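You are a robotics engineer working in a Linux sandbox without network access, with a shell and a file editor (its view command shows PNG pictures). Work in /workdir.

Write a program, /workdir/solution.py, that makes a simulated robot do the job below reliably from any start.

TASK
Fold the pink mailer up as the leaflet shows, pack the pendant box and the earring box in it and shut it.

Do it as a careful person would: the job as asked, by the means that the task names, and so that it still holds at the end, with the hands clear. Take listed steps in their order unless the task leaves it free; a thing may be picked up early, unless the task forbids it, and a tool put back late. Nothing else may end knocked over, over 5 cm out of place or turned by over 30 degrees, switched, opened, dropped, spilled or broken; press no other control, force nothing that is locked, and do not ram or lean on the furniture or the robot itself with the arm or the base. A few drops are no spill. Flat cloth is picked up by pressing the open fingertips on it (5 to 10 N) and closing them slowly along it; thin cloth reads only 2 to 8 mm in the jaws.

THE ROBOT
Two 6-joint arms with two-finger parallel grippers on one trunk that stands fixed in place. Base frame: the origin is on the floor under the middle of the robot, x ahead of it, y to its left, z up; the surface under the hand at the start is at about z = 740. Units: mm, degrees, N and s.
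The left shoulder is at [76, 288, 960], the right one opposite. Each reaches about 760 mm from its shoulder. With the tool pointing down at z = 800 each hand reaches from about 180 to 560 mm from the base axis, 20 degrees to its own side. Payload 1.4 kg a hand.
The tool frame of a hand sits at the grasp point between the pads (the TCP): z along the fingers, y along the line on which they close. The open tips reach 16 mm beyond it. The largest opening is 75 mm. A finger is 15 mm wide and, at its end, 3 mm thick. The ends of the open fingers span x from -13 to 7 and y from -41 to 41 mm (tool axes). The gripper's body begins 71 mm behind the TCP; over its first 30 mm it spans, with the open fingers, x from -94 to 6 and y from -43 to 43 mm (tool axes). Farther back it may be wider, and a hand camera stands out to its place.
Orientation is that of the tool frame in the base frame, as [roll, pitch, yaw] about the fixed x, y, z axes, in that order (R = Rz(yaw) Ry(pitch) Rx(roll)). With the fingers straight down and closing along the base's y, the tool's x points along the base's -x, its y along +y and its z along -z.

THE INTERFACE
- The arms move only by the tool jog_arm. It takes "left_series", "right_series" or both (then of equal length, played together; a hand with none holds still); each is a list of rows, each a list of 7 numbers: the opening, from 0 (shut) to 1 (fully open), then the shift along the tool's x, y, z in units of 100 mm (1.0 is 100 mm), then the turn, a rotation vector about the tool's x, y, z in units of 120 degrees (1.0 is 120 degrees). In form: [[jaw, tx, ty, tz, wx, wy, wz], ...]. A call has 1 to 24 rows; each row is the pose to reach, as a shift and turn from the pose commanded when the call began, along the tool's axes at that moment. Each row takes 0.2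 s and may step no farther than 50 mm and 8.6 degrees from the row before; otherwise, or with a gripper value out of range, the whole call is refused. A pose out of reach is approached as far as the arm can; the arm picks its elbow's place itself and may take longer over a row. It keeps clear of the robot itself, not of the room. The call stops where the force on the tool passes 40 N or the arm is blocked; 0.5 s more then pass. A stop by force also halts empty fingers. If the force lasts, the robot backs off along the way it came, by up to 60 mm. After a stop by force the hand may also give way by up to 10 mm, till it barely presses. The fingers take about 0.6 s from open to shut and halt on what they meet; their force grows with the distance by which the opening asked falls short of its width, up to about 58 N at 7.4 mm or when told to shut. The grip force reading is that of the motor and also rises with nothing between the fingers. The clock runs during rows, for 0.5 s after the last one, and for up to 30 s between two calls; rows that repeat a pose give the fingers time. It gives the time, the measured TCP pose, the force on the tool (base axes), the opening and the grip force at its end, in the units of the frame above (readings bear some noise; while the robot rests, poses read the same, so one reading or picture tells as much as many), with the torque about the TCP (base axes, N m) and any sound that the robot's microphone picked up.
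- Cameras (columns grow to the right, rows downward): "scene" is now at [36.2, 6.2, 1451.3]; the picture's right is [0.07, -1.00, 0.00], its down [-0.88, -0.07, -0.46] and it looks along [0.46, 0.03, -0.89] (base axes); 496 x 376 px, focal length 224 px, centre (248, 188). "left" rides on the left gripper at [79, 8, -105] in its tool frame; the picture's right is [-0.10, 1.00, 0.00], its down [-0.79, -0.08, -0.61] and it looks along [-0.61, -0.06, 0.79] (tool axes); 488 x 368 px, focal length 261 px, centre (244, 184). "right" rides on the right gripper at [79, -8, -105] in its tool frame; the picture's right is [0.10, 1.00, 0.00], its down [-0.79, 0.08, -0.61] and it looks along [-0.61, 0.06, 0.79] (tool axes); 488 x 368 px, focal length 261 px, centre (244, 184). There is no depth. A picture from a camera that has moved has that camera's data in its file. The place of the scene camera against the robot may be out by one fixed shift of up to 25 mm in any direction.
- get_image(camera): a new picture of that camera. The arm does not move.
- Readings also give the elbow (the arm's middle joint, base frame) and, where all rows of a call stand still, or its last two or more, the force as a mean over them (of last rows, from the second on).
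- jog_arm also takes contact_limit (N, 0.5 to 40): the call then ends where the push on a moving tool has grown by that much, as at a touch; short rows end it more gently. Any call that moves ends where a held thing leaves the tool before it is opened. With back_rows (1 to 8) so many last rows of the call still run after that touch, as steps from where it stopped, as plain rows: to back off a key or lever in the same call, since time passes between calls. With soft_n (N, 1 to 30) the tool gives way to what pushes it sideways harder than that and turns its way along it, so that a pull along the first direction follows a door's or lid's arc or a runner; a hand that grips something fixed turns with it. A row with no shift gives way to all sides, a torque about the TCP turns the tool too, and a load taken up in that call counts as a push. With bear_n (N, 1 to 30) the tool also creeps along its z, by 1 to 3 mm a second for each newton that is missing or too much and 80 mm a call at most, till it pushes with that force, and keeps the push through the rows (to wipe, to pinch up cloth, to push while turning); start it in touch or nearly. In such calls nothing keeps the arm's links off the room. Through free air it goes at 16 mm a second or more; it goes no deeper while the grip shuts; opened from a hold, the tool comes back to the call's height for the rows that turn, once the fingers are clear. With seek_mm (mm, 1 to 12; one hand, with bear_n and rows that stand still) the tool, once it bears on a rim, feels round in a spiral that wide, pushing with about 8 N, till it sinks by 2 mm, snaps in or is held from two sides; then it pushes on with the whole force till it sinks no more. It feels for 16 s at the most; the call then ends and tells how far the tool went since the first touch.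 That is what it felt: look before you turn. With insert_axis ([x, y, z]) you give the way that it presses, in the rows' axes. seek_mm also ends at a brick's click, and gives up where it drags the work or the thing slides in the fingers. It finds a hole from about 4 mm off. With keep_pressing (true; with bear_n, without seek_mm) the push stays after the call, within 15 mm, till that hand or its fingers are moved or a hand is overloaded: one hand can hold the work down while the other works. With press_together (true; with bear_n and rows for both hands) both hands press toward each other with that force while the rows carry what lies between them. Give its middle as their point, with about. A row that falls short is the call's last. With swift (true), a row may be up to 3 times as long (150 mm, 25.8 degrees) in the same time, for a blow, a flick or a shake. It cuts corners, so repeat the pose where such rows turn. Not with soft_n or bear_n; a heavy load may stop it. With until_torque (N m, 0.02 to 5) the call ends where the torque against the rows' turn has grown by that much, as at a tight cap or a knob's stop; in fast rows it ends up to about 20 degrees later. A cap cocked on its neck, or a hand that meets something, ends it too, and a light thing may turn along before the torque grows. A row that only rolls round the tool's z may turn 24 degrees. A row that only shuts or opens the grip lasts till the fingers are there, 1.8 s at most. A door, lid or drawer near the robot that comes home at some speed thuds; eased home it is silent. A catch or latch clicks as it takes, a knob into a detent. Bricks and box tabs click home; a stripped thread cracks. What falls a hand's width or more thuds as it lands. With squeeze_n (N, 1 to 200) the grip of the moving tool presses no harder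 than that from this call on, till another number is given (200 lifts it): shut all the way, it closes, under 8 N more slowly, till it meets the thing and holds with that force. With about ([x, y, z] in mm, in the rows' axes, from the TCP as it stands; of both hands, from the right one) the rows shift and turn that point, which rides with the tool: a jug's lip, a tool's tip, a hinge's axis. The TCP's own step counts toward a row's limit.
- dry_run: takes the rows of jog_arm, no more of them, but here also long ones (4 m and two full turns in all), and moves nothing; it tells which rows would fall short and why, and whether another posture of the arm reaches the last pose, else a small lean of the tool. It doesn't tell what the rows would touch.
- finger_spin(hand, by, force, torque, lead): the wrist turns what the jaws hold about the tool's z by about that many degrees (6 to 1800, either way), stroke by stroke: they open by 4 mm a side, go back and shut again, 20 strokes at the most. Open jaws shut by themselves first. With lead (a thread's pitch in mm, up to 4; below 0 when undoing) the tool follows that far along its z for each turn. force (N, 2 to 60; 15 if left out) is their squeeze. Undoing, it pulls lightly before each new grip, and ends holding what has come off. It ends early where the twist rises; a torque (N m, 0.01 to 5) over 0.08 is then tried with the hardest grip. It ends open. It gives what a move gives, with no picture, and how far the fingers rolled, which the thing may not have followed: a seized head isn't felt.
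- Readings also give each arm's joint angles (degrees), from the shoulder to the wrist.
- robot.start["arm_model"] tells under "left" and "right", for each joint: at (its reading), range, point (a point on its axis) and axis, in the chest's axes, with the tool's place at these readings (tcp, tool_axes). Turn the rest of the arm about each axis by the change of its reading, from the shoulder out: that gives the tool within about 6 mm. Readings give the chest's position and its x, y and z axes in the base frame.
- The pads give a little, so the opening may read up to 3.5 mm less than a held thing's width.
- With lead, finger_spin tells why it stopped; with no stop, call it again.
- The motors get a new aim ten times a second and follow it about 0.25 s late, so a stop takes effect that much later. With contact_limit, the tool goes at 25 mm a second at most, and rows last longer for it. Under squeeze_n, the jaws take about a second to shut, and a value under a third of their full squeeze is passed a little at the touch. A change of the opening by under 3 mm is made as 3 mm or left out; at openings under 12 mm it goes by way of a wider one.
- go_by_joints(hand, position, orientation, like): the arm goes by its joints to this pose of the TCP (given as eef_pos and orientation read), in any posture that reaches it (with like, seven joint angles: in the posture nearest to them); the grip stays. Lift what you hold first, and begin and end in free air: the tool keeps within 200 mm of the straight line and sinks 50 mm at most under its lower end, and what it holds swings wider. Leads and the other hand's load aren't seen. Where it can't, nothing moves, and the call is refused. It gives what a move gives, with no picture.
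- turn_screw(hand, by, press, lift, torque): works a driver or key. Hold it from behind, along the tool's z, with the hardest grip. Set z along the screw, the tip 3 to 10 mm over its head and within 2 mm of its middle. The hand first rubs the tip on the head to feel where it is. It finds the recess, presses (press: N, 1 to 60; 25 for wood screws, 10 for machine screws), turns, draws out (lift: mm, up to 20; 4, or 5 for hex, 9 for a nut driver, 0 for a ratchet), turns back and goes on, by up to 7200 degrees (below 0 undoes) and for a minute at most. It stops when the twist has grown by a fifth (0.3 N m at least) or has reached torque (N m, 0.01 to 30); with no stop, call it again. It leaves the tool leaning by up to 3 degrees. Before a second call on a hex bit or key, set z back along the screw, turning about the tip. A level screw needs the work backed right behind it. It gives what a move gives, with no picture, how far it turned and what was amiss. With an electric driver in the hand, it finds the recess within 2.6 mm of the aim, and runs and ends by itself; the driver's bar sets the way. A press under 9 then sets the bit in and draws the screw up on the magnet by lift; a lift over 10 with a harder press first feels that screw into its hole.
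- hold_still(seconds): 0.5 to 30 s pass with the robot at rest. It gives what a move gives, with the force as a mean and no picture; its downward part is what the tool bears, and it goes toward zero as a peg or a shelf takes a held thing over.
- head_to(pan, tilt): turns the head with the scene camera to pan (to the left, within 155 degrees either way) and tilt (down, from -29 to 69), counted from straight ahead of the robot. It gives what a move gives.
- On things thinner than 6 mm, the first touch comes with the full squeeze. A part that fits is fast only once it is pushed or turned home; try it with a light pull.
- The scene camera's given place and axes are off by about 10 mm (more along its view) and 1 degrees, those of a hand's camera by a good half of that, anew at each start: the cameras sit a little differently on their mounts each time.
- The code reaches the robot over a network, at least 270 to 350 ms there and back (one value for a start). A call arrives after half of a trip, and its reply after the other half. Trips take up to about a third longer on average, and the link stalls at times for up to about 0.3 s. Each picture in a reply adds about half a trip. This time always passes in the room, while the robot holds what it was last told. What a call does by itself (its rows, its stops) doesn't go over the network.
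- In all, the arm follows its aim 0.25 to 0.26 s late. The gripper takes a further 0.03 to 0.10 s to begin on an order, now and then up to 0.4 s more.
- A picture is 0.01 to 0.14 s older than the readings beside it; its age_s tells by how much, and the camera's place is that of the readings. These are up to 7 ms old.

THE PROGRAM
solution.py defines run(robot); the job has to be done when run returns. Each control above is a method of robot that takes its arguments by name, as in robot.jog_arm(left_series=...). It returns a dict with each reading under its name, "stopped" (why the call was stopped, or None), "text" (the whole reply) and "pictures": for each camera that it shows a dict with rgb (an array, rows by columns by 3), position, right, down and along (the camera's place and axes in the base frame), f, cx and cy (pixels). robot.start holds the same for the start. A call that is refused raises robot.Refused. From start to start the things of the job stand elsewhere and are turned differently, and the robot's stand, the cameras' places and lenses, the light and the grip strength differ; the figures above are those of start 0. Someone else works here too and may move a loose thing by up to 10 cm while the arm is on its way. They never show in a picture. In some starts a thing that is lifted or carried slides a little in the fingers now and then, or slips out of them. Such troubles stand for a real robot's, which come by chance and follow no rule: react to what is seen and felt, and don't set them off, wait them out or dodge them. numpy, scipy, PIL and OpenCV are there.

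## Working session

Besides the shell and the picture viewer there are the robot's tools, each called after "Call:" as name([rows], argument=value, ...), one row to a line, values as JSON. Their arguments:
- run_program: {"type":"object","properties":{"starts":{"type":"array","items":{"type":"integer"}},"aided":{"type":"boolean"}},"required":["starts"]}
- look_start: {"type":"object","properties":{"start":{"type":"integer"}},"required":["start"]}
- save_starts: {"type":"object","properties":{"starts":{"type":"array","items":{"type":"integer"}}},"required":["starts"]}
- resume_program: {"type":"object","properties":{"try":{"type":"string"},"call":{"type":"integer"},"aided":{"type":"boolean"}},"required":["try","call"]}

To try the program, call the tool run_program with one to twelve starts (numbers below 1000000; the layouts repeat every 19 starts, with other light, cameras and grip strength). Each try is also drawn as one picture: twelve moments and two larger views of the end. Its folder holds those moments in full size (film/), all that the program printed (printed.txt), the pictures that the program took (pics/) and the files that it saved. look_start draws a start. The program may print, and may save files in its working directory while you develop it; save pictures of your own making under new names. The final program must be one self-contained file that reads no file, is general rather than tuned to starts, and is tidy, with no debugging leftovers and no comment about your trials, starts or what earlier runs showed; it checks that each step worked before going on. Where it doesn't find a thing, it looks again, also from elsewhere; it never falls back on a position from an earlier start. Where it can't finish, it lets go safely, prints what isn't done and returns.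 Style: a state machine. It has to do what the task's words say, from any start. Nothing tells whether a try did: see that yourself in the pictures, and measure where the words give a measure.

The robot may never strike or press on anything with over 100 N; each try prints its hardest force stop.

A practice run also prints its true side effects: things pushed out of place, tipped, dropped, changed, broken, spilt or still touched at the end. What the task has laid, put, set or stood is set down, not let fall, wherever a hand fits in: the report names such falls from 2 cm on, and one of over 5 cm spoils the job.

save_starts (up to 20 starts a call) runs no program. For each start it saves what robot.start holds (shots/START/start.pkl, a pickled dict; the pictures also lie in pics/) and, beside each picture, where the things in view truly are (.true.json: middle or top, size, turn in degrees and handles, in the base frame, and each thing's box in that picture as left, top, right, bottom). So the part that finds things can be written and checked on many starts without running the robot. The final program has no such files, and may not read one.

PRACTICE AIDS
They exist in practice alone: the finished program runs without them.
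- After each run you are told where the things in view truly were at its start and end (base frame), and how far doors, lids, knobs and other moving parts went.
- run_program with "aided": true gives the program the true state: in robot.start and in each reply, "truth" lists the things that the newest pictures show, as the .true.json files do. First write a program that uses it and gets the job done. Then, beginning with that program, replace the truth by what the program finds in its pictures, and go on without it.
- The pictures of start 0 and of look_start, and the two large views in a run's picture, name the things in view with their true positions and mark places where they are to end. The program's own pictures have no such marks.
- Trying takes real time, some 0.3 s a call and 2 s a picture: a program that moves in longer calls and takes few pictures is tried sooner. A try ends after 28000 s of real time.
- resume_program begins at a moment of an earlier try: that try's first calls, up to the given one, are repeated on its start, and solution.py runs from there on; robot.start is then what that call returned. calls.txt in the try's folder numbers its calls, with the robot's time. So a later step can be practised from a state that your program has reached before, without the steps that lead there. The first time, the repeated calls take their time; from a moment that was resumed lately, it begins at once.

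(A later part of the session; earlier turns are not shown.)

View /workdir/runs/134_start60/film.png

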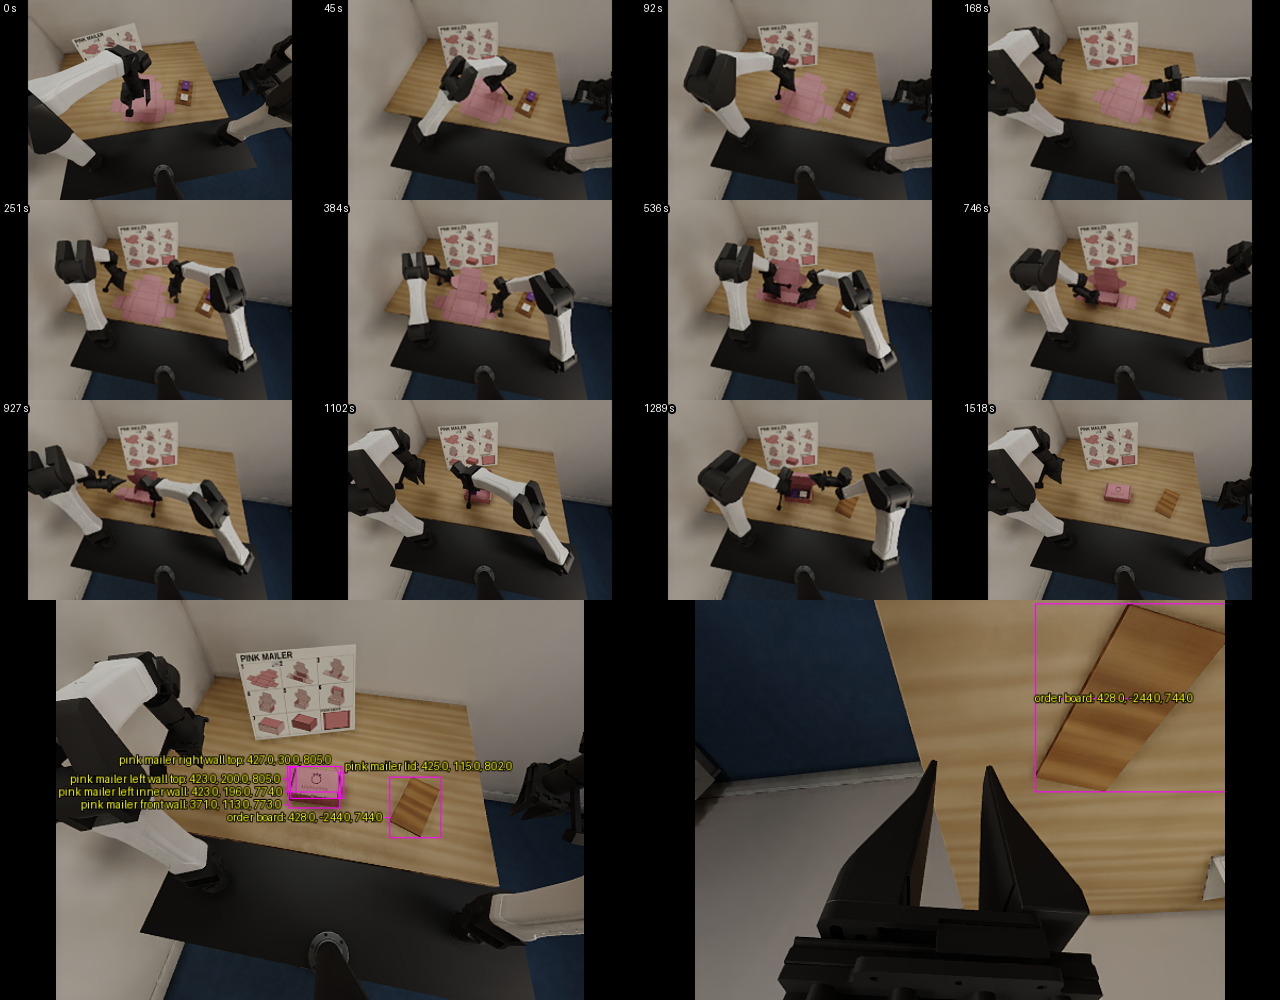

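```bash
cd /workdir && cp -r src old/src_134 && cat src/a_geom.py src/b_arm.py src/c_mailer.py
```

```text
"""Folds the pink mailer, packs the pendant box and the earring box in it, and shuts it.

Units are mm, degrees and N. "World" is the robot's base frame. The mailer's own frame has its
origin on the table under the middle of the base, X toward the lid, Y to the left and Z up.
"""
import itertools
import re
from collections import Counter
from contextlib import suppress
from dataclasses import dataclass, field, replace
from functools import cached_property, partial
from typing import Callable

import cv2
import numpy as np
from scipy.linalg import block_diag
from scipy.ndimage import gaussian_filter1d
from scipy.optimize import least_squares
from scipy.spatial import cKDTree
from scipy.spatial.transform import Rotation

TABLE = 740.0
EX, EY, EZ = np.eye(3)
SIDE = {"left": 1, "right": -1}
OTHER = {"left": "right", "right": "left"}


class Trouble(Exception):
    """A step did not go as planned; the state machine looks again and decides anew."""


class Crowded(Trouble):
    """The arms are in each other's way."""


# ---------------------------------------------------------------- geometry

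def sin(deg):
    return np.sin(np.radians(deg))


def cos(deg):
    return np.cos(np.radians(deg))


def atan2(y, x):
    return np.degrees(np.arctan2(y, x))


def wrap(deg):
    return (deg + 180) % 360 - 180


def norm(v):
    return np.linalg.norm(v, axis=-1)


def dot(a, b):
    return np.sum(a * b, axis=-1)


def vec(x, y, z):
    return np.stack(np.broadcast_arrays(x, y, z), axis=-1).astype(float)


def turn(rotvec):
    return Rotation.from_rotvec(np.array(rotvec, float), degrees=True).as_matrix()


def rotvec(matrix):
    return Rotation.from_matrix(matrix).as_rotvec(degrees=True)


def heading(deg):
    return vec(cos(deg), sin(deg), 0)


def tool(camera, lean=0, toward=0):
    """Orientation of a hand that points down with its camera on the side `camera` (an azimuth),
    after its wrist has leant over by `lean` toward the azimuth `toward`."""
    return turn(lean * heading(toward + 90)) @ turn((camera - 180) * EZ) @ np.diag([-1.0, 1, -1])


def line(a, b, step):
    a, b = np.asarray(a, float), np.asarray(b, float)
    return np.linspace(a, b, int(norm(b - a) / step) + 2)


def spread(centre, reach, step):
    return centre + np.linspace(-reach, reach, 2 * int(np.ceil(reach / step)) + 1)


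def sheet(corner, along, across, step):
    """Points that cover a parallelogram."""
    return (line(corner, corner + along, step)[:, None] + line(0 * across, across, step)).reshape(-1, 3)


def balls(points, radius=0.0):
    return np.c_[points, np.full(len(points), radius)]


def given_pose(picture):
    axes = np.column_stack([picture[key] for key in ("right", "down", "along")])
    return np.array(picture["position"], float), Rotation.from_matrix(axes).as_matrix()


# ---------------------------------------------------------------- the arms

JOINT_LOW = np.array([-148.0, -88, 22, -88, 2, -118])
JOINT_HIGH = np.array([173.0, 118, 175, 80, 178, 118])
UPPER_ARM, FOREARM, ELBOW_BEND, WRIST_LINK = 264.0, 252.24, 13.755, 73.95
WRIST = np.array([-44.0, 0, -166.3])             # wrist centre in the tool frame
TIP = np.array([-2.0, 0, 16])                    # midway between the fingertips, in the tool frame
OPEN = 75.0
STIFFNESS = np.radians([80, 80, 80, 10, 10, 10])  # N m per degree of lag
PLAY = np.array([.15, .42, .35, .28, .25, .28])  # lag that friction leaves in each joint
FLEX = np.array([.07, .07, .07, .8, .8, .8])     # degrees per N m that the motors do not read
LINK_MASS = np.array([1.3, .9, .45, .4, .55])
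ROOM_SIDE = 660.0                                # the arms keep within this of the robot's middle
PIVOT = np.array([400.0, 0, TABLE])
ERROR_SIZES = np.repeat([2, 2, 6, .6, 12, 1.2, .5], [3, 3, 3, 3, 3, 3, 2])  # usual sizes of an arm's errors


class Chain:
    """Nominal forward kinematics of an arm, for one posture or an array of them."""

    def __init__(self, hand, q):
        s = SIDE[hand]
        q = np.moveaxis(np.asarray(q, float), -1, 0)
        out = heading(-s * q[0])
        across = np.cross(EZ, out)

        def link(angle):
            return out * sin(angle)[..., None] + EZ * cos(angle)[..., None]

        self.root = np.array([60, 300.0 * s, 960]) + 0 * out
        self.shoulder = self.root + 20 * out
        self.elbow = self.shoulder + UPPER_ARM * link(q[1])
        self.knuckle = self.elbow + FOREARM * link(q[1] + q[2] - ELBOW_BEND)
        last = link(q[1] + q[2] + q[3])
        self.wrist = self.knuckle + WRIST_LINK * last
        self.swing = np.cross(last, across)
        swing, roll = (s * (q[4] - 90))[..., None], (-s * q[5])[..., None]
        y, z = across * cos(swing) - last * sin(swing), last * cos(swing) + across * sin(swing)
        self.axes = np.stack([y * sin(roll) - self.swing * cos(roll), y * cos(roll) + self.swing * sin(roll), z], -1)
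        self.tcp = self.wrist - self.axes @ WRIST
        self.joint_axes = np.stack([-s * EZ + 0 * out, across, across, across, s * self.swing, -s * z], -2)
        self.joint_places = np.stack([self.root, self.shoulder, self.elbow, self.knuckle, self.wrist, self.wrist], -2)

    def torques(self, point, force):
        """Joint torques with which `point` pushes with `force`."""
        lever = (point[..., None, :] - self.joint_places) / 1000
        return dot(np.cross(self.joint_axes, lever), np.asarray(force, float)[..., None, :])

    def weight(self):
        """Joint torques that the arm's own weight exerts."""
        z = self.axes[..., 2]
        centres = [(self.shoulder + self.elbow) / 2, (self.elbow + self.knuckle) / 2, (self.knuckle + self.wrist) / 2,
                   self.wrist + 30 * z, self.wrist + 90 * z + 10 * self.axes[..., 0]]
        return sum(self.torques(c, -9.81 * m * EZ) * (np.arange(6) <= k + 1)
                   for k, (c, m) in enumerate(zip(centres, LINK_MASS)))


def inverse(hand, tcp, axes):
    """Nominal joint angles for TCP poses. Out of reach, the elbow comes out below its range."""
    s = SIDE[hand]
    wrist = tcp + axes @ WRIST - [60, 300.0 * s, 960]
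    azimuth = atan2(wrist[..., 1], wrist[..., 0])
    out = heading(azimuth)
    across, z = np.cross(EZ, out), axes[..., 2]
    last = z - across * dot(z, across)[..., None]
    last = last / norm(last)[..., None]
    swing = atan2(dot(z, across), dot(z, last))
    y = across * cos(swing)[..., None] - last * sin(swing)[..., None]
    roll = atan2(dot(axes[..., 0], y), dot(axes[..., 1], y))
    knuckle = wrist - WRIST_LINK * last - 20 * out
    a, b = dot(knuckle, out), knuckle[..., 2]
    c = (a * a + b * b - UPPER_ARM ** 2 - FOREARM ** 2) / (2 * UPPER_ARM * FOREARM)
    bend = np.degrees(np.arccos(np.clip(c, -1, 1))) - 100 * np.maximum(c - 1, 0)
    shoulder = atan2(a, b) - atan2(FOREARM * sin(bend), UPPER_ARM + FOREARM * cos(bend))
    elbow = bend + ELBOW_BEND
    pitch = wrap(atan2(dot(last, out), last[..., 2]) - shoulder - elbow)
    return np.stack([-s * azimuth, shoulder, elbow, pitch, 90 + s * swing, -s * roll], -1)


def joint_margin(q):
    return np.minimum(q - JOINT_LOW, JOINT_HIGH - q).min(-1)


def hand_distance(points, opening):
    """Distances of points, given in the tool frame, from the fingers and from the rest of the hand."""
    x, y, z = points[..., 0], np.abs(points[..., 1]), points[..., 2]
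    depth, gap = 16 - z, y - opening / 2
    fingers = np.maximum.reduce([-depth, depth - 90, x - 6, (-6.5 - depth - x) * .707, -gap,
                                 (gap - 1.5 - .29 * depth) * .96])
    body = np.maximum.reduce([z + 71, -101 - z, x - 6, -94 - x, y - max(45, opening / 2 + 27)])
    neck = np.maximum.reduce([z + 101, -190 - z, np.hypot(x + 44, y) - 32])
    camera = np.sqrt((x - np.clip(x, -14, 81)) ** 2 + y ** 2 + (z + 108) ** 2) - 5 - 18 * (x > 55)
    return fingers, np.minimum.reduce([body, neck, camera])


def hand_balls(opening):
    """Balls that outline a hand, in the tool frame."""
    points = [sheet(vec(-94, -max(45, opening / 2 + 27), z), 100 * EX, 2 * max(45, opening / 2 + 27) * EY, 25)
              for z in (-71, -101)]
    for s, depth in itertools.product((1, -1), (0, 20, 40, 60, 85)):
        y = s * (opening / 2 + 1.5 + .29 * depth)
        points.append(line([5.5, y, 16 - depth], [-6.5 - depth, y, 16 - depth], 25))
    return np.r_[balls(np.concatenate(points)), [[81, 0, -108, 23], [30, 0, -108, 6], [-44, 0, -130, 32]]]


def link_balls(chain):
    """Balls that outline an arm from its shoulder to its wrist."""
    places = [chain.wrist, chain.wrist - 55 * chain.swing, chain.knuckle]
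    places += [chain.knuckle + (chain.elbow - chain.knuckle) * t for t in (.2, .4, .6, .8, 1)]
    places += [chain.elbow + (chain.shoulder - chain.elbow) * t for t in (.25, .5)]
    places = np.stack(places, -2)
    return np.concatenate([places, np.full(places.shape[:-1] + (1,), 38.0)], -1)


class Arm:
    """One arm: what its motors read, what it was last told, and how its true pose differs.

    `errors` holds the joints' offsets (0:6), the shift and turn of the camera on its mount (6:12),
    those of the whole arm (12:18), and how much more than FLEX the big and small joints sag (18:20).
    """

    def __init__(self, hand, start):
        self.hand, self.errors = hand, np.zeros(20)
        self.read(start)
        chain, (place, axes) = Chain(hand, self.q), given_pose(start["pictures"][hand])
        self.mount = chain.axes.T @ (place - chain.tcp), chain.axes.T @ axes
        self.jaw = self.asked = min(self.opening, OPEN)  # the opening that is planned, and the one last sent
        self.drift = np.zeros(6)
        self.load, self.squeeze = 0.0, None  # the radius of what the fingers carry, and how hard they hold it
        self.halt()

    def read(self, reply):
        axes = Rotation.from_euler("xyz", reply[self.hand + "_orientation"], degrees=True).as_matrix()
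        self.q = inverse(self.hand, np.array(reply[self.hand + "_eef_pos"], float), axes)
        self.opening = reply[self.hand + "_opening"]

    def halt(self):
        """After a stop, the robot's command is where the arm stands."""
        self.command, self.target = self.q.copy(), self.q.copy()
        self.trim, self.push, self.adrift = np.zeros(6), np.zeros(6), False

    def fall_short(self, before, last, distance):
        """The call has ended so far short of its last command."""
        self.halt()
        length = norm(Chain(self.hand, last).tcp - Chain(self.hand, before).tcp)
        self.command, self.adrift = last + (before - last) * min(distance / (length + .1), 1), True

    def resume(self):
        """The robot may change its command as the jaws let go. In free air, that shows as an unexplained lag."""
        expected = self.q + PLAY * self.drift
        changed = self.adrift and (np.abs(self.command - expected - self.trim) > 2 * PLAY + .25).any()
        if changed:
            self.command, self.trim = expected, np.zeros(6)
        self.adrift = False
        return changed

    def sag(self, q, errors):
        return errors[:6] + FLEX * (1 + np.repeat(errors[18:], 3)) * Chain(self.hand, q).weight()

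    def frame(self, q, errors=None):
        """True place and axes of the tool at the readings q."""
        errors = self.errors if errors is None else errors
        chain, tilt = Chain(self.hand, q + self.sag(q, errors)), turn(errors[15:18])
        return PIVOT + (chain.tcp - PIVOT) @ tilt.T + errors[12:15], tilt @ chain.axes

    def tip(self, q=None):
        tcp, axes = self.frame(self.q if q is None else q)
        return tcp + axes @ TIP, axes

    def strained(self):
        """The readings at which the free arm would stand as it now does under its load."""
        return self.q - FLEX * STIFFNESS * (self.command - self.q - PLAY * self.drift - self.trim)

    def camera(self, q, errors=None):
        errors = self.errors if errors is None else errors
        tcp, axes = self.frame(q, errors)
        return tcp + axes @ (self.mount[0] + errors[6:9]), axes @ turn(errors[9:12]) @ self.mount[1]

    def posture(self, tip, axes):
        """The readings at which the fingertips truly have this pose."""
        tilt = turn(self.errors[15:18])
        q = inverse(self.hand, PIVOT + (tip - axes @ TIP - PIVOT - self.errors[12:15]) @ tilt, tilt.T @ axes)
        return q - self.sag(q - self.errors[:6], self.errors)

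    def outline(self, q, opening):
        """Balls that outline the hand and the arm in one posture."""
        (tcp, axes), hand = self.frame(q), hand_balls(opening)
        return np.r_[np.c_[tcp + hand[:, :3] @ axes.T, hand[:, 3]], link_balls(Chain(self.hand, q))]

    def blockers(self, q, opening):
        """Sets of balls whose hulls cover the arm in a picture: fingers, load, hand, camera and links."""
        (tcp, axes), chain, parts = self.frame(q), Chain(self.hand, q), []
        for s in (1, -1):
            parts.append([(x, s * (opening / 2 + y), 16 - depth, 2) for depth in (0, 87) for x in (7, -7 - depth)
                          for y in (0, 2 + .3 * depth)])
        parts += [[(0, s * self.load / 5, 16, .8 * self.load) for s in (1, -1)],
                  [(x, y, z, 3) for x in (6, -94) for y in (-62, 62) for z in (-71, -101)],
                  [(-14, 0, -108, 8), (60, 0, -108, 8)], [(70, 0, -108, 27), (85, 0, -108, 27)]]
        parts = [np.c_[tcp + np.array(part)[:, :3] @ axes.T, np.array(part)[:, 3]] for part in parts]
        joints = [tcp + axes @ [-44, 0, -115], chain.wrist, chain.knuckle, chain.elbow, chain.shoulder]
        return parts + [balls(line(a, b, 50), r) for a, b, r in zip(joints, joints[1:], (38, 45, 50, 60))]

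    def clearance(self, postures, opening, obstacles):
        """For each posture, how far the fingers and the rest of the arm keep from the obstacle balls."""
        (tcp, axes), links = self.frame(postures), link_balls(Chain(self.hand, postures))
        tcp, axes, links, points, radii = map(np.float32, (tcp, axes, links, obstacles[:, :3], obstacles[:, 3]))
        found = []
        for batch in np.array_split(np.arange(len(tcp)), min(len(tcp), len(tcp) * len(points) // 40000 + 1)):
            fingers, rest = hand_distance((points - tcp[batch, None]) @ axes[batch], float(opening))
            centres = links[batch, :, :3]
            squares = (dot(centres, centres)[..., None] - 2 * centres @ points.T).min(1) + dot(points, points)
            rest = np.minimum(rest, np.sqrt(np.abs(squares)) - links[0, 0, 3])
            found.append([(fingers - radii).min(1), (rest - radii).min(1)])
        return np.concatenate(found, 1, dtype=float)

    def headroom(self, postures, opening):
        """For each posture, how far the fingers and the rest of the arm keep from the table and the room's sides."""
        (tcp, axes), hand = self.frame(postures), hand_balls(opening)
        links = link_balls(Chain(self.hand, postures))
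        centres = np.concatenate([tcp[:, None] + hand[:, :3] @ axes.transpose(0, 2, 1), links[..., :3]], 1)
        room = np.minimum(centres[..., 2] - TABLE, ROOM_SIDE - np.abs(centres[..., 1])) - np.r_[hand[:, 3], links[0, :, 3]]
        tips = np.r_[hand[:, 2] > -40, np.zeros(links.shape[1], bool)]
        return room[:, tips].min(1), room[:, ~tips].min(1)


# ---------------------------------------------------------------- the mailer

CARD = 3.0
HALF_LENGTH, HALF_WIDTH, WALL = 54.0, 88.0, 63.2
EAR_HINGE, WING_HINGE, TOP_HINGE, INNER_HINGE, WALL_END = 84.7, 77.2, 151.0, 158.0, 219.2
LID_HINGE, TUCK_HINGE, TUCK_END = 117.2, 222.3, 281.0


@dataclass
class Panel:
    parent: str          # the panel it hangs on
    hinge: np.ndarray    # a point of its crease on the flat blank
    outward: np.ndarray  # the way it lies from that crease on the flat blank
    outline: np.ndarray  # its corners on the flat blank, anticlockwise

    def __post_init__(self):
        self.hinge, self.outward = vec(*self.hinge, CARD / 2), vec(*self.outward, 0)
        self.axis, outline = np.cross(self.outward, EZ), np.array(self.outline, np.float32)
        self.outline = (outline if cv2.contourArea(outline, True) > 0 else outline[::-1]).astype(float)
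        corner, size = outline.min(0), np.ptp(outline, axis=0)
        grid = sheet(vec(*corner, 0), size[0] * EX, size[1] * EY, 14)[:, :2]
        inside = [p for p in grid if cv2.pointPolygonTest(outline, tuple(p), True) > 5]
        rim = np.concatenate([line(a, b, 8)[1:] for a, b in zip(outline, np.roll(outline, -1, 0))])
        self.rim = vec(*rim.T, CARD / 2)
        self.points = np.r_[self.rim, vec(*np.reshape(inside, (-1, 2)).T, CARD / 2)]


def blank():
    """The panels of the flat mailer; each comes after the one it hangs on."""
    def both_halves(half):
        return half + [(x, -y) for x, y in half[::-1]]

    notch = [(-LID_HINGE + 10.7 * sin(a), 10.7 * cos(a)) for a in (0, 30, 60, 85)]
    rounding = [(259 + 22 * sin(a), 50.8 + 22 * cos(a)) for a in (0, 22.5, 45, 67.5, 90)]
    ear = [(57.4, EAR_HINGE), (115.2, EAR_HINGE), (113.6, 110.3), (99.3, 135), (61, 135), (57.4, 131.3)]
    wing = [(216, WING_HINGE), (197.3, 131.3), (164.3, 131.3), (150, 121.5), (139, 112), (130.5, 102), (125, 93),
            (121.5, 85), (120.3, WING_HINGE)]
    tab = [(48.4, WALL_END), (38, WALL_END), (38, 222), (19, 222), (19, WALL_END)]
    inner = [(51.4, INNER_HINGE)] + tab + [(-x, y) for x, y in tab[::-1]] + [(-51.4, INNER_HINGE)]
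    panels = {
        "base": Panel("", (0, 0), (1, 0), both_halves([(-HALF_LENGTH, HALF_WIDTH), (HALF_LENGTH, HALF_WIDTH)])),
        "front wall": Panel("base", (-HALF_LENGTH, 0), (-1, 0),
                            both_halves([(-HALF_LENGTH, EAR_HINGE), (-LID_HINGE, EAR_HINGE)] + notch)),
        "back wall": Panel("base", (HALF_LENGTH, 0), (1, 0),
                           both_halves([(HALF_LENGTH, EAR_HINGE), (LID_HINGE, EAR_HINGE)])),
        "lid": Panel("back wall", (LID_HINGE, 0), (1, 0),
                     both_halves([(LID_HINGE, WING_HINGE), (TUCK_HINGE, WING_HINGE)])),
        "tuck flap": Panel("lid", (TUCK_HINGE, 0), (1, 0), both_halves([(TUCK_HINGE, 72.8)] + rounding)),
    }
    for side, s in SIDE.items():
        def add(name, parent, hinge, outline):
            panels[f"{side} {name}"] = Panel(parent, (0, s * hinge), (0, s), np.array(outline) * [1, s])

        add("front ear", "front wall", EAR_HINGE, np.array(ear) * [-1, 1])
        add("back ear", "back wall", EAR_HINGE, ear)
        add("lid wing", "lid", WING_HINGE, wing)
        add("outer wall", "base", HALF_WIDTH,
            [(55.6, HALF_WIDTH), (55.6, TOP_HINGE), (-55.6, TOP_HINGE), (-55.6, HALF_WIDTH)])
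        add("wall top", f"{side} outer wall", TOP_HINGE,
            [(55.6, TOP_HINGE), (55.6, INNER_HINGE), (-55.6, INNER_HINGE), (-55.6, TOP_HINGE)])
        add("inner wall", f"{side} wall top", INNER_HINGE, inner)
    return panels


PANELS = blank()
CREASES = [name for name in PANELS if name != "base"]


@dataclass(frozen=True)
class Mailer:
    """Where the mailer stands, and how far each of its creases is folded."""
    x: float
    y: float
    yaw: float
    folds: dict = field(default_factory=lambda: dict.fromkeys(CREASES, 0.0))

    @property
    def origin(self):
        return vec(self.x, self.y, TABLE)

    @cached_property
    def axes(self):
        return turn(self.yaw * EZ)

    def world(self, points):
        return self.origin + np.asarray(points, float) @ self.axes.T

    def local(self, points):
        return (points - self.origin) @ self.axes

    def folded(self, folds):
        return replace(self, folds={**self.folds, **folds})

    @cached_property
    def frames(self):
        """For each panel, the turn and shift that take it from the flat blank to the mailer's frame."""
        frames = {"base": (np.eye(3), np.zeros(3))}
        turns = turn([self.folds[name] * PANELS[name].axis for name in CREASES])
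        for name, fold in zip(CREASES, turns):
            panel = PANELS[name]
            axes, shift = frames[panel.parent]
            frames[name] = axes @ fold, shift + axes @ (panel.hinge - fold @ panel.hinge)
        return frames

    def poses(self):
        """The turns and shifts that take all panels from the flat blank into the world."""
        axes, shifts = zip(*self.frames.values())
        return self.axes @ np.array(axes), self.world(shifts)

    def place(self, name, point):
        """Where a point of the flat blank, riding on that panel, is in the mailer's frame."""
        axes, shift = self.frames[name]
        return shift + np.asarray(point, float) @ axes.T

    def hinge(self, name):
        """A point of a crease and its axis, in the world."""
        return self.world(self.place(name, PANELS[name].hinge)), self.axes @ self.frames[name][0] @ PANELS[name].axis

    def outline(self, names=PANELS):
        return balls(self.world(np.concatenate([self.place(name, PANELS[name].points) for name in names])), CARD / 2)
```

```bash
cd /workdir && cat src/d_sight.py
```

```text
# ---------------------------------------------------------------- pictures

WOOD = np.array([.19, 0, -.30])  # log of the table's red and blue against its green, in neutral light
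PINK = np.array([.33, 0, .02])   # the same of the card
NAMES = list(PANELS)
MAP_CORNER = np.array([-120, -225])


def panel_map():
    """A raster of the flat blank, a cell a millimetre, that holds each panel's number."""
    cells = np.full((450, 405), -1, np.int16)
    for k, panel in enumerate(PANELS.values()):
        cv2.fillPoly(cells, [np.round((panel.outline - MAP_CORNER) * 8).astype(np.int32)], k, shift=3)
    return cells


def rim_samples():
    """Points along every panel's rim: panel number, place, outward normal, and whether the card is cut there."""
    samples = []
    for k, (name, panel) in enumerate(PANELS.items()):
        hinges = [p for n, p in PANELS.items() if p.parent == name or n == name != "base"]
        for a, b in zip(vec(*panel.outline.T, 0), np.roll(vec(*panel.outline.T, 0), -1, 0)):
            ends, normal = line(a, b, 4), np.cross(b - a, EZ) / norm(b - a)
            samples += [(k, p, normal, all(abs((p - h.hinge) @ h.outward) > .1 for h in hinges))
                        for p in (ends[1:] + ends[:-1]) / 2]
    return map(np.array, zip(*samples))


def riders(name):
    """The panels that move when a crease folds."""
    return [name] + [rider for child in PANELS if PANELS[child].parent == name for rider in riders(child)]


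PANEL_MAP = panel_map()
RIM_PANEL, RIM_POINT, RIM_NORMAL, RIM_CUT = rim_samples()
RIDES = {name: np.isin(NAMES, riders(name)) for name in PANELS}


def hits(poses, eye, targets):
    """For each panel and target, the share of the way from the eye at which the line of sight meets it (or inf)."""
    axes, shifts = poses
    start, ways = np.einsum("pi,pij->pj", eye - shifts, axes)[:, None], (targets - eye) @ axes
    share = (CARD / 2 - start[..., 2]) / np.where(ways[..., 2] == 0, 1e-9, ways[..., 2])
    cell = np.clip(start[..., :2] + share[..., None] * ways[..., :2] - MAP_CORNER + .5, 0, [404, 449]).astype(int)
    met = (PANEL_MAP[cell[..., 1], cell[..., 0]] == np.arange(len(axes))[:, None]) & (share > 0)
    return np.where(met, share, np.inf)


def disc(size):
    return cv2.getStructuringElement(cv2.MORPH_ELLIPSE, (size, size))


def colour_balance(picture):
    """A camera's colour cast and the gain that its tints need, from the pair of common tints most like wood and card."""
    colours = cv2.GaussianBlur(picture["rgb"].astype(np.float32), (0, 0), 1.5)[::3, ::3].reshape(-1, 3) + 2
    colours = colours[(colours.min(1) > 30) & (colours[:, 0] > 80) & (colours.max(1) < 252)]
    if len(colours) < 500:
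        raise Trouble("a camera does not show the table")
    tints = np.log(colours / colours[:, 1:2])
    counts = np.histogram2d(tints[:, 0], tints[:, 2], 200, [(-1, 1)] * 2)[0]
    density, casts = cv2.GaussianBlur(counts, (0, 0), 2), vec(spread(0, .16, .01)[:, None], 0, spread(0, .2, .01))
    pairs = casts.reshape(-1, 1, 1, 3) + np.linspace(.45, 1.15, 15)[:, None, None] * [WOOD, PINK]
    cells = np.int32(100 + 100 * pairs.reshape(-1, 2, 3))
    wood, card = pairs.reshape(-1, 2, 3)[density[cells[..., 0], cells[..., 2]].prod(1).argmax()]
    for _ in range(3):
        near = norm(card - wood) / 3
        wood, card = (np.median(tints[norm(tints - tint) <= max(near, norm(tints - tint).min())], axis=0)
                      for tint in (wood, card))
    gain = np.clip((PINK - WOOD).sum() / max((card - wood).sum(), .01), 1, 2.2)
    return wood - WOOD / gain, gain


class Camera:
    """A pinhole camera, and the parts of the robot that block its sight."""

    def __init__(self, picture, place, axes, blockers=()):
        self.size, self.focal = np.array(picture["rgb"].shape[1::-1]), picture["f"]
        self.centre = np.array([picture["cx"], picture["cy"]]) - .5
        self.place, self.axes = place, axes
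        self.robot = self.blocked = self.hulls(blockers)

    def hulls(self, parts):
        """A mask of the hulls of these sets of balls."""
        mask = np.zeros(self.size[::-1], np.uint8)
        for part in parts:
            pixels, depth = self.project(part[:, :3])
            radius = self.focal * part[:, 3] / np.maximum(depth, 1) + 2
            ring = pixels[:, None] + radius[:, None, None] * heading(np.arange(0, 360, 45))[:, :2]
            if (depth > 25).sum() > 1:
                cv2.fillConvexPoly(mask, cv2.convexHull(ring[depth > 25].reshape(-1, 2).astype(np.int32)), 1)
        return mask

    def project(self, points):
        local = (points - self.place) @ self.axes
        return self.centre + self.focal * local[..., :2] / np.maximum(local[..., 2:], 1), local[..., 2]

    def sample(self, image, pixels, outside=0):
        pixels = np.float32(pixels)
        flat = pixels.reshape(-1, 1, 2) if pixels.ndim < 3 else pixels
        if not pixels.size:
            return np.zeros(pixels.shape[:-1])
        return cv2.remap(image, flat, None, cv2.INTER_LINEAR, borderValue=outside).reshape(pixels.shape[:-1])

    def edges(self, mailer, panels=RIDES["base"]):
        """The rim points that the camera should see, on the face of each panel that is turned to it."""
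        poses, chosen = mailer.poses(), np.flatnonzero(panels[RIM_PANEL])
        axes, shifts = (values[RIM_PANEL[chosen]] for values in poses)
        points = shifts + np.einsum("nij,nj->ni", axes, RIM_POINT[chosen])
        facing = dot(self.place - points, axes[..., 2]) > CARD / 2
        points = points + CARD * facing[:, None] * axes[..., 2]
        outward = np.einsum("nij,nj->ni", axes, RIM_NORMAL[chosen])
        pixels, depth = self.project(points)
        along = self.project(points + np.cross(outward, axes[..., 2]))[0] - pixels
        across = along[:, ::-1] * [1, -1] / (norm(along)[:, None] + 1e-9)
        breadth = dot(self.project(points + outward)[0] - pixels, across)
        e = Edges(RIM_PANEL[chosen], RIM_CUT[chosen], points, pixels, across * np.sign(breadth)[:, None],
                  depth / self.focal, 4 * norm(along) * depth / self.focal)
        e = e[(depth > 30) & (self.sample(self.blocked, pixels, 1) == 0) & (e.length > .8)]
        beyond = e.points + (e.normals @ self.axes[:, :2].T) * np.maximum(3.5, 1.5 * e.scale)[:, None]
        own, reach = np.arange(len(NAMES))[:, None] == e.panel, norm(e.points - self.place)
        cover, backing = (reach * (np.where(own, np.inf, hits(poses, self.place, p)).min(0) - 1) for p in (e.points, beyond))
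        e.free = np.isinf(backing)
        return e[(cover > -2.5) & (e.free | e.cut & (backing > 8))]

    def slopes(self, mailer, e):
        """How far (mm) each edge point moves across the picture with the mailer's pose and folds, and with the camera's."""
        points, axes = zip((mailer.origin, EZ), *(mailer.hinge(name) for name in CREASES))
        twists = np.r_[np.eye(6)[:2], np.radians(np.c_[np.cross(points, axes), axes])]
        moved = np.array([RIDES[name] for name in ["base"] * 3 + CREASES]).T[e.panel]
        pull = np.c_[e.normals, -dot(e.normals, e.pixels - self.centre) / self.focal] @ self.axes.T
        return (np.c_[pull, np.cross(e.points, pull)] @ twists.T * moved,
                -np.c_[pull, np.radians(np.cross(e.points - self.place, pull))])


@dataclass
class Edges:
    panel: np.ndarray
    cut: np.ndarray
    points: np.ndarray
    pixels: np.ndarray
    normals: np.ndarray      # in the picture, away from the panel
    scale: np.ndarray        # mm per pixel
    length: np.ndarray       # mm across the line of sight that a point stands for
    free: np.ndarray = None  # no other card lies behind it

    @property
    def noise(self):
        return np.hypot(.5 * self.scale, np.where(self.free, .5, 1.5))

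    def __getitem__(self, chosen):
        return Edges(*(None if values is None else values[chosen] for values in vars(self).values()))


class View(Camera):
    """A picture sorted by colour. `doubt` is how far its camera may be from its place, in mm and degrees.

    The balls `leaflet` outline a part of the picture in which pink need not be card.
    """

    def __init__(self, picture, place, axes, blockers, doubt, balance, leaflet=None):
        super().__init__(picture, place, axes, blockers)
        self.leaflet = self.hulls([] if leaflet is None else [leaflet])
        self.given, self.doubt = (place, axes), np.repeat(doubt, 3)
        raw, (cast, gain) = picture["rgb"].astype(np.float32), balance
        soft = cv2.GaussianBlur(raw, (0, 0), .9)
        raw, soft = (np.float32(image * np.exp(-cast)) for image in (raw, soft))
        red, _, blue = gain * np.log((soft + 6) / (soft[..., 1:2] + 6)).transpose(2, 0, 1)
        self.bright, self.yellow = soft.max(2), red - blue
        self.purple = (blue > red - .08) & (blue > .28) & (red > .2) & (self.bright > 30)
        self.card = (red + blue > np.where(blue > -.22, .17, .8)) & (red > .17) & ~self.purple & (self.bright > 22)
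        self.wood = (self.yellow > .3) & (blue < -.15) & (red + blue < .45) & ~self.card & (self.bright > 30)
        self.pale = (self.bright > 65) & ~(self.card | self.wood | self.purple)
        black = cv2.morphologyEx(np.uint8(~(self.card | self.wood | self.pale)), cv2.MORPH_OPEN, disc(7))
        self.blocked = self.robot | cv2.dilate(black, disc(5))
        self.evidence = np.float32(1.0 * self.card - (self.wood | self.pale)) * (1 - self.blocked)
        self.pink, self.shade = raw @ np.float32([gain, -2 * gain, gain]), np.log(raw.mean(2) + 15)

    def responses(self, e, offsets):
        """How much the picture looks like the card's edge at these offsets (pixels) across each rim point."""
        strips = e.pixels[:, None] + e.normals[:, None] * offsets[:, None]
        sides = np.roll(e.normals, 1, 1)[:, None] * [1.2, -1.2]
        pink, shade = (sum(self.sample(image, strips + k * sides) for k in (-1, 0, 1)) / 3
                       for image in (self.pink, self.shade))
        fall, step = (-2 * gaussian_filter1d(values, 1.8, axis=1, order=1) for values in (pink, shade))
        inside = self.sample(self.evidence, strips - 2 * e.normals[:, None]) > 0
        outside = self.sample(self.evidence, strips + 2.5 * e.normals[:, None]) < .5
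        clear = self.sample(self.blocked, strips + 1.5 * e.normals[:, None], 1) == 0
        fall = fall / (np.maximum(pink.max(1, keepdims=True), 0) + 25)
        return clear * np.where(e.free[:, None], 5 * fall * (inside & outside), np.hypot(4 * fall, 9 * step))

    def offsets(self, e, reach):
        """For each rim point, how far off (pixels) the picture's edge lies, and whether one lies within `reach` mm."""
        within = np.clip(reach / e.scale, 1.6, 45)[:, None]
        steps = spread(0, np.ceil(within.max(initial=1)) + 2, .5)
        strength = self.responses(e, steps)
        before, peak, after = strength[:, :-2], strength[:, 1:-1], strength[:, 2:]
        merit = np.minimum(peak, .7 + .3 * peak) * (1 - .6 * np.abs(steps[1:-1]) / within)
        merit *= (peak > .35) & (peak >= before) & (peak > after) & (np.abs(steps[1:-1]) <= within)
        best = np.arange(len(merit)), merit.argmax(1)
        bend = np.minimum(before[best] - 2 * peak[best] + after[best], -1e-6)
        return steps[1:-1][best[1]] + .25 * np.clip((before[best] - after[best]) / bend, -1, 1), merit[best] > 0

    def silhouette(self, mailer):
        mask, (axes, shifts) = np.zeros(self.size[::-1], np.uint8), mailer.poses()
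        for k, panel in enumerate(PANELS.values()):
            pixels, depth = self.project(shifts[k] + panel.rim @ axes[k].T)
            if (depth > 15).sum() > 2:
                cv2.fillPoly(mask, [np.int32(4 * pixels[depth > 15])], 1, shift=2)
        return mask

    def scale_at(self, point):
        return norm(point - self.place) / self.focal

    def merit(self, mailer, name):
        """How well the picture bears out this state of a crease, in mm of matching edge."""
        e = self.edges(mailer, RIDES[name])
        found = np.minimum(self.responses(e, np.arange(-4, 4.1, .5))[:, 5:-5].max(1), 1)
        area = cv2.sumElems(self.evidence * self.silhouette(mailer))[0] * self.scale_at(mailer.origin) ** 2
        return np.sum((found - .45) * e.length) + area / 12

    def mismatch(self, mailer):
        """Masks of the model's card where the picture shows wood, of pink card that the model lacks, and of the model."""
        mask, scale = self.silhouette(mailer), self.scale_at(mailer.origin)
        rim = disc(int(3 / scale) * 2 + 3)
        wrong = (cv2.erode(mask, rim) > 0) & (self.evidence < 0) & self.wood & (self.bright > 55)
        wrong = cv2.morphologyEx(np.uint8(wrong), cv2.MORPH_OPEN, disc(5)) > 0
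        _, blobs = cv2.connectedComponents(np.uint8((self.evidence > 0) & ((self.leaflet == 0) | (mask > 0))))
        missed = np.isin(blobs, np.unique(blobs[mask > 0])) & (blobs > 0) & (cv2.dilate(mask, rim) == 0)
        return wrong, missed, mask > 0

    def misfit(self, mailer):
        """The share of the mailer's picture that the model gets wrong, and that picture's area in mm²."""
        wrong, missed, mask = self.mismatch(mailer)
        seen = np.sum(mask & (self.evidence != 0)) + missed.sum()
        return (wrong.sum() + missed.sum()) / (seen + 1), seen * self.scale_at(mailer.origin) ** 2

    def hunt(self, cues, pose, reach, swing, step=9.0):
        """The best score and pose (x, y, yaw) of a thing, for cues of (points on it, image that scores them)."""
        size, scale = max(norm(points[:, :2]).max() for points, _ in cues), self.scale_at(vec(*pose[:2], TABLE))
        for step in (step, step / 3, step / 9):
            blurred = [(points, cv2.GaussianBlur(image, (0, 0), max(1, max(3, step / 2) / scale))) for points, image in cues]
            places = vec(*np.meshgrid(spread(pose[0], reach, step), spread(pose[1], reach, step)), TABLE).reshape(-1, 1, 3)
            twist, tried = np.degrees(1.5 * step / size), []
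            for yaw in spread(pose[2], swing, twist):
                scores = sum(self.sample(image, self.project(places + points @ turn(yaw * EZ).T)[0]).mean(1)
                             for points, image in blurred)
                tried.append((scores.max(), *places[scores.argmax(), 0, :2], yaw))
            (score, *pose), reach, swing = max(tried), 1.3 * step, 1.3 * twist
        return score, *pose


# ---------------------------------------------------------------- fitting the mailer to pictures

def sweep(mailer, views, ranges):
    """The mailer with these creases at the angles, within their ranges, that the views bear out best.

    A side wall's top rolls with its inner wall.
    """
    grids = []
    for name, (low, high) in ranges.items():
        pace = np.clip(170 / norm(mailer.outline(riders(name))[:, :3] - mailer.hinge(name)[0]).max(), 1.5, 3)
        grids.append(np.arange(low, high + pace / 2, pace * (2 * len(ranges) - 1) / (1 + name.endswith("inner wall"))))

    def state(angles):
        folds = dict(zip(ranges, angles))
        return mailer.folded({**folds, **{PANELS[name].parent: folds[name] for name in folds if name.endswith("inner wall")}})

    def merit(angles):
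        first = next(iter(ranges))
        change = np.abs(np.subtract(angles, [mailer.folds[name] for name in ranges])).sum()
        return sum(view.merit(state(angles), PANELS[first].parent if "inner" in first else first) for view in views) - .15 * change

    return state(max(itertools.product(*grids), key=merit))


def doubts(doubt):
    return np.array([doubt.get(key, 1e-3) for key in ("place", "place", "yaw", *CREASES)])


def refine(mailer, views, doubt, reaches=(6, 4, 2.5, 2)):
    """Fits the mailer's pose, its folds and the cameras' poses to the edges in the views.

    `doubt` tells how far "place", "yaw" and each crease may be off. Gives the mailer and the covariance of the fit.
    """
    sigma, count = np.concatenate([doubts(doubt)] + [view.doubt for view in views]), 3 + len(CREASES)
    change = np.zeros(len(sigma))
    for view in views:
        view.place, view.axes = view.given
    for reach in reaches:
        rows, misses, noise = [], [], []
        for k, view in enumerate(views):
            e = view.edges(mailer)
            offsets, found = view.offsets(e, reach)
            e = e[found]
            by_mailer, by_camera = view.slopes(mailer, e)
            rows.append(np.c_[by_mailer, np.kron(np.eye(len(views))[k], by_camera)])
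            misses.append(offsets[found] * e.scale)
            noise.append(e.noise)
        rows, misses, noise = map(np.concatenate, (rows, misses, noise))
        step, slack = np.zeros(len(sigma)), np.hypot(noise, reach / 5)
        for loose in (4, 2, 1, 1, 1):
            weights = 1 / (1 + ((misses - rows @ step) / (loose * slack)) ** 2) / (2.5 * slack) ** 2
            covariance = np.linalg.inv(rows.T * weights @ rows + np.diag(sigma ** -2.0))
            step = covariance @ (rows.T * weights @ misses - change / sigma ** 2)
        change += step
        mailer = Mailer(*(step[:3] + [mailer.x, mailer.y, mailer.yaw]),
                        {name: mailer.folds[name] + fold for name, fold in zip(CREASES, step[3:])})
        for view, twist in zip(views, step[count:].reshape(-1, 6)):
            view.place, view.axes = view.place + twist[:3], turn(twist[3:]) @ view.axes
    return mailer, covariance


def find_mailer(view, mailer, reach, swing):
    """The pose within `reach` mm and `swing` degrees in which the mailer covers the most pink, and that share."""
    points = mailer.local(mailer.outline()[:, :3])
    score, *pose = view.hunt([(points[::len(points) // 300], view.evidence)], (mailer.x, mailer.y, mailer.yaw), reach, swing)
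    return Mailer(*pose, mailer.folds), score


# ---------------------------------------------------------------- the other things on the table

LEAFLET_WIDTH, LEAFLET_HEIGHT, LEAFLET_LEAN = 425.0, 303.0, 30.0
SIZES = {"board": (110, 210, 8), "pendant box": (52, 76, 18), "earring box": (48, 48, 18)}


@dataclass
class Block:
    """The board or a box, lying `floor` mm above the table."""
    name: str
    x: float
    y: float
    yaw: float
    floor: float

    @property
    def centre(self):
        return vec(self.x, self.y, TABLE + self.floor + SIZES[self.name][2] / 2)

    def face(self, margin, step):
        """Points on its top, in its own frame, out to `margin` beyond its sides."""
        width, length, height = np.add(SIZES[self.name], (2 * margin, 2 * margin, 0))
        return sheet(vec(-width / 2, -length / 2, self.floor + height), width * EX, length * EY, step)

    def rim(self, margin):
        points = self.face(margin, SIZES[self.name][0] / 7)
        return points[(np.abs(points[:, :2]) > points[:, :2].max(0) - 1).any(1)]

    def outline(self):
        radius = SIZES[self.name][2] / 2
        return balls(Mailer(self.x, self.y, self.yaw).world(self.face(-.7 * radius, 12)) - radius * EZ, radius)

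    def bears(self, point, margin=0):
        return (np.abs(Mailer(self.x, self.y, self.yaw).local(point)[:2]) < np.divide(SIZES[self.name][:2], 2) + margin).all()


def find_block(view, block, reach):
    """The block within `reach` mm of where it is thought to be, and how well it stands out (up to 2)."""
    brown = np.clip((view.yellow - .68) / .12, -1, 1) * view.wood + view.purple + .5 * view.pale - view.card
    colour = {"board": brown, "pendant box": 2 * view.purple - 1, "earring box": 2 * view.pale - 1}[block.name]
    colour, (width, _, height) = np.float32(colour * (view.robot == 0)), SIZES[block.name]
    cues = [(block.face(-4, width / 6), colour), (block.rim(8), -colour)]
    score, *pose = view.hunt(cues, (block.x, block.y, block.yaw), reach, 90)
    around, eye = block.rim(3), Mailer(*pose).local(view.place)
    facing = ((np.abs(around[:, :2]) > np.divide(SIZES[block.name][:2], 2)) & ((eye - around)[:, :2] * around[:, :2] > 0)).any(1)
    around[facing, 2] -= height
    _, x, y, yaw = view.hunt([(block.rim(-3), colour), (around, -colour)], pose, 12, 8, 6)
    return replace(block, x=x, y=y, yaw=wrap(yaw)), score


def find_leaflet(view, mailer):
    """Balls that outline the leaning leaflet, and how well it stands out (up to about 2)."""
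    blank = cv2.dilate(view.silhouette(mailer), disc(7)) > 0
    paper = np.float32(np.where(blank, -1, 1.0 * view.pale + 2.0 * view.card - view.wood) * (view.robot == 0))
    table = np.float32(np.where(blank, 1, 1.0 * view.wood - view.pale) * (view.robot == 0))
    half, up = LEAFLET_WIDTH / 2, LEAFLET_HEIGHT * vec(sin(LEAFLET_LEAN), 0, cos(LEAFLET_LEAN))
    face = sheet(vec(0, 10 - half, 0) + .03 * up, (2 * half - 20) * EY, .6 * up, 30)
    around = np.concatenate([line((-12, -half, 0), (-12, half, 0), 20)]
                            + [line((-12, s * (half + 15), 0), (50, s * (half + 30), 0), 8) for s in (1, -1)])
    score, *pose = view.hunt([(face, paper), (around, table)], (720, 150, 0), 400, 45, 16)
    return balls(Mailer(*pose).world(sheet(vec(10, -half, 0), 2 * half * EY, up, 25)), 12), score


def find_front_edge(view):
    """How far ahead of the robot the table begins."""
    ahead, across = np.arange(120.0, 460, 2), np.arange(-100.0, 400, 10)
    top = view.sample(np.float32(view.wood | view.card), view.project(vec(*np.meshgrid(ahead, across), TABLE))[0])
    return ahead[np.cumsum(top.mean(0) - .5).argmin()] + 6
```

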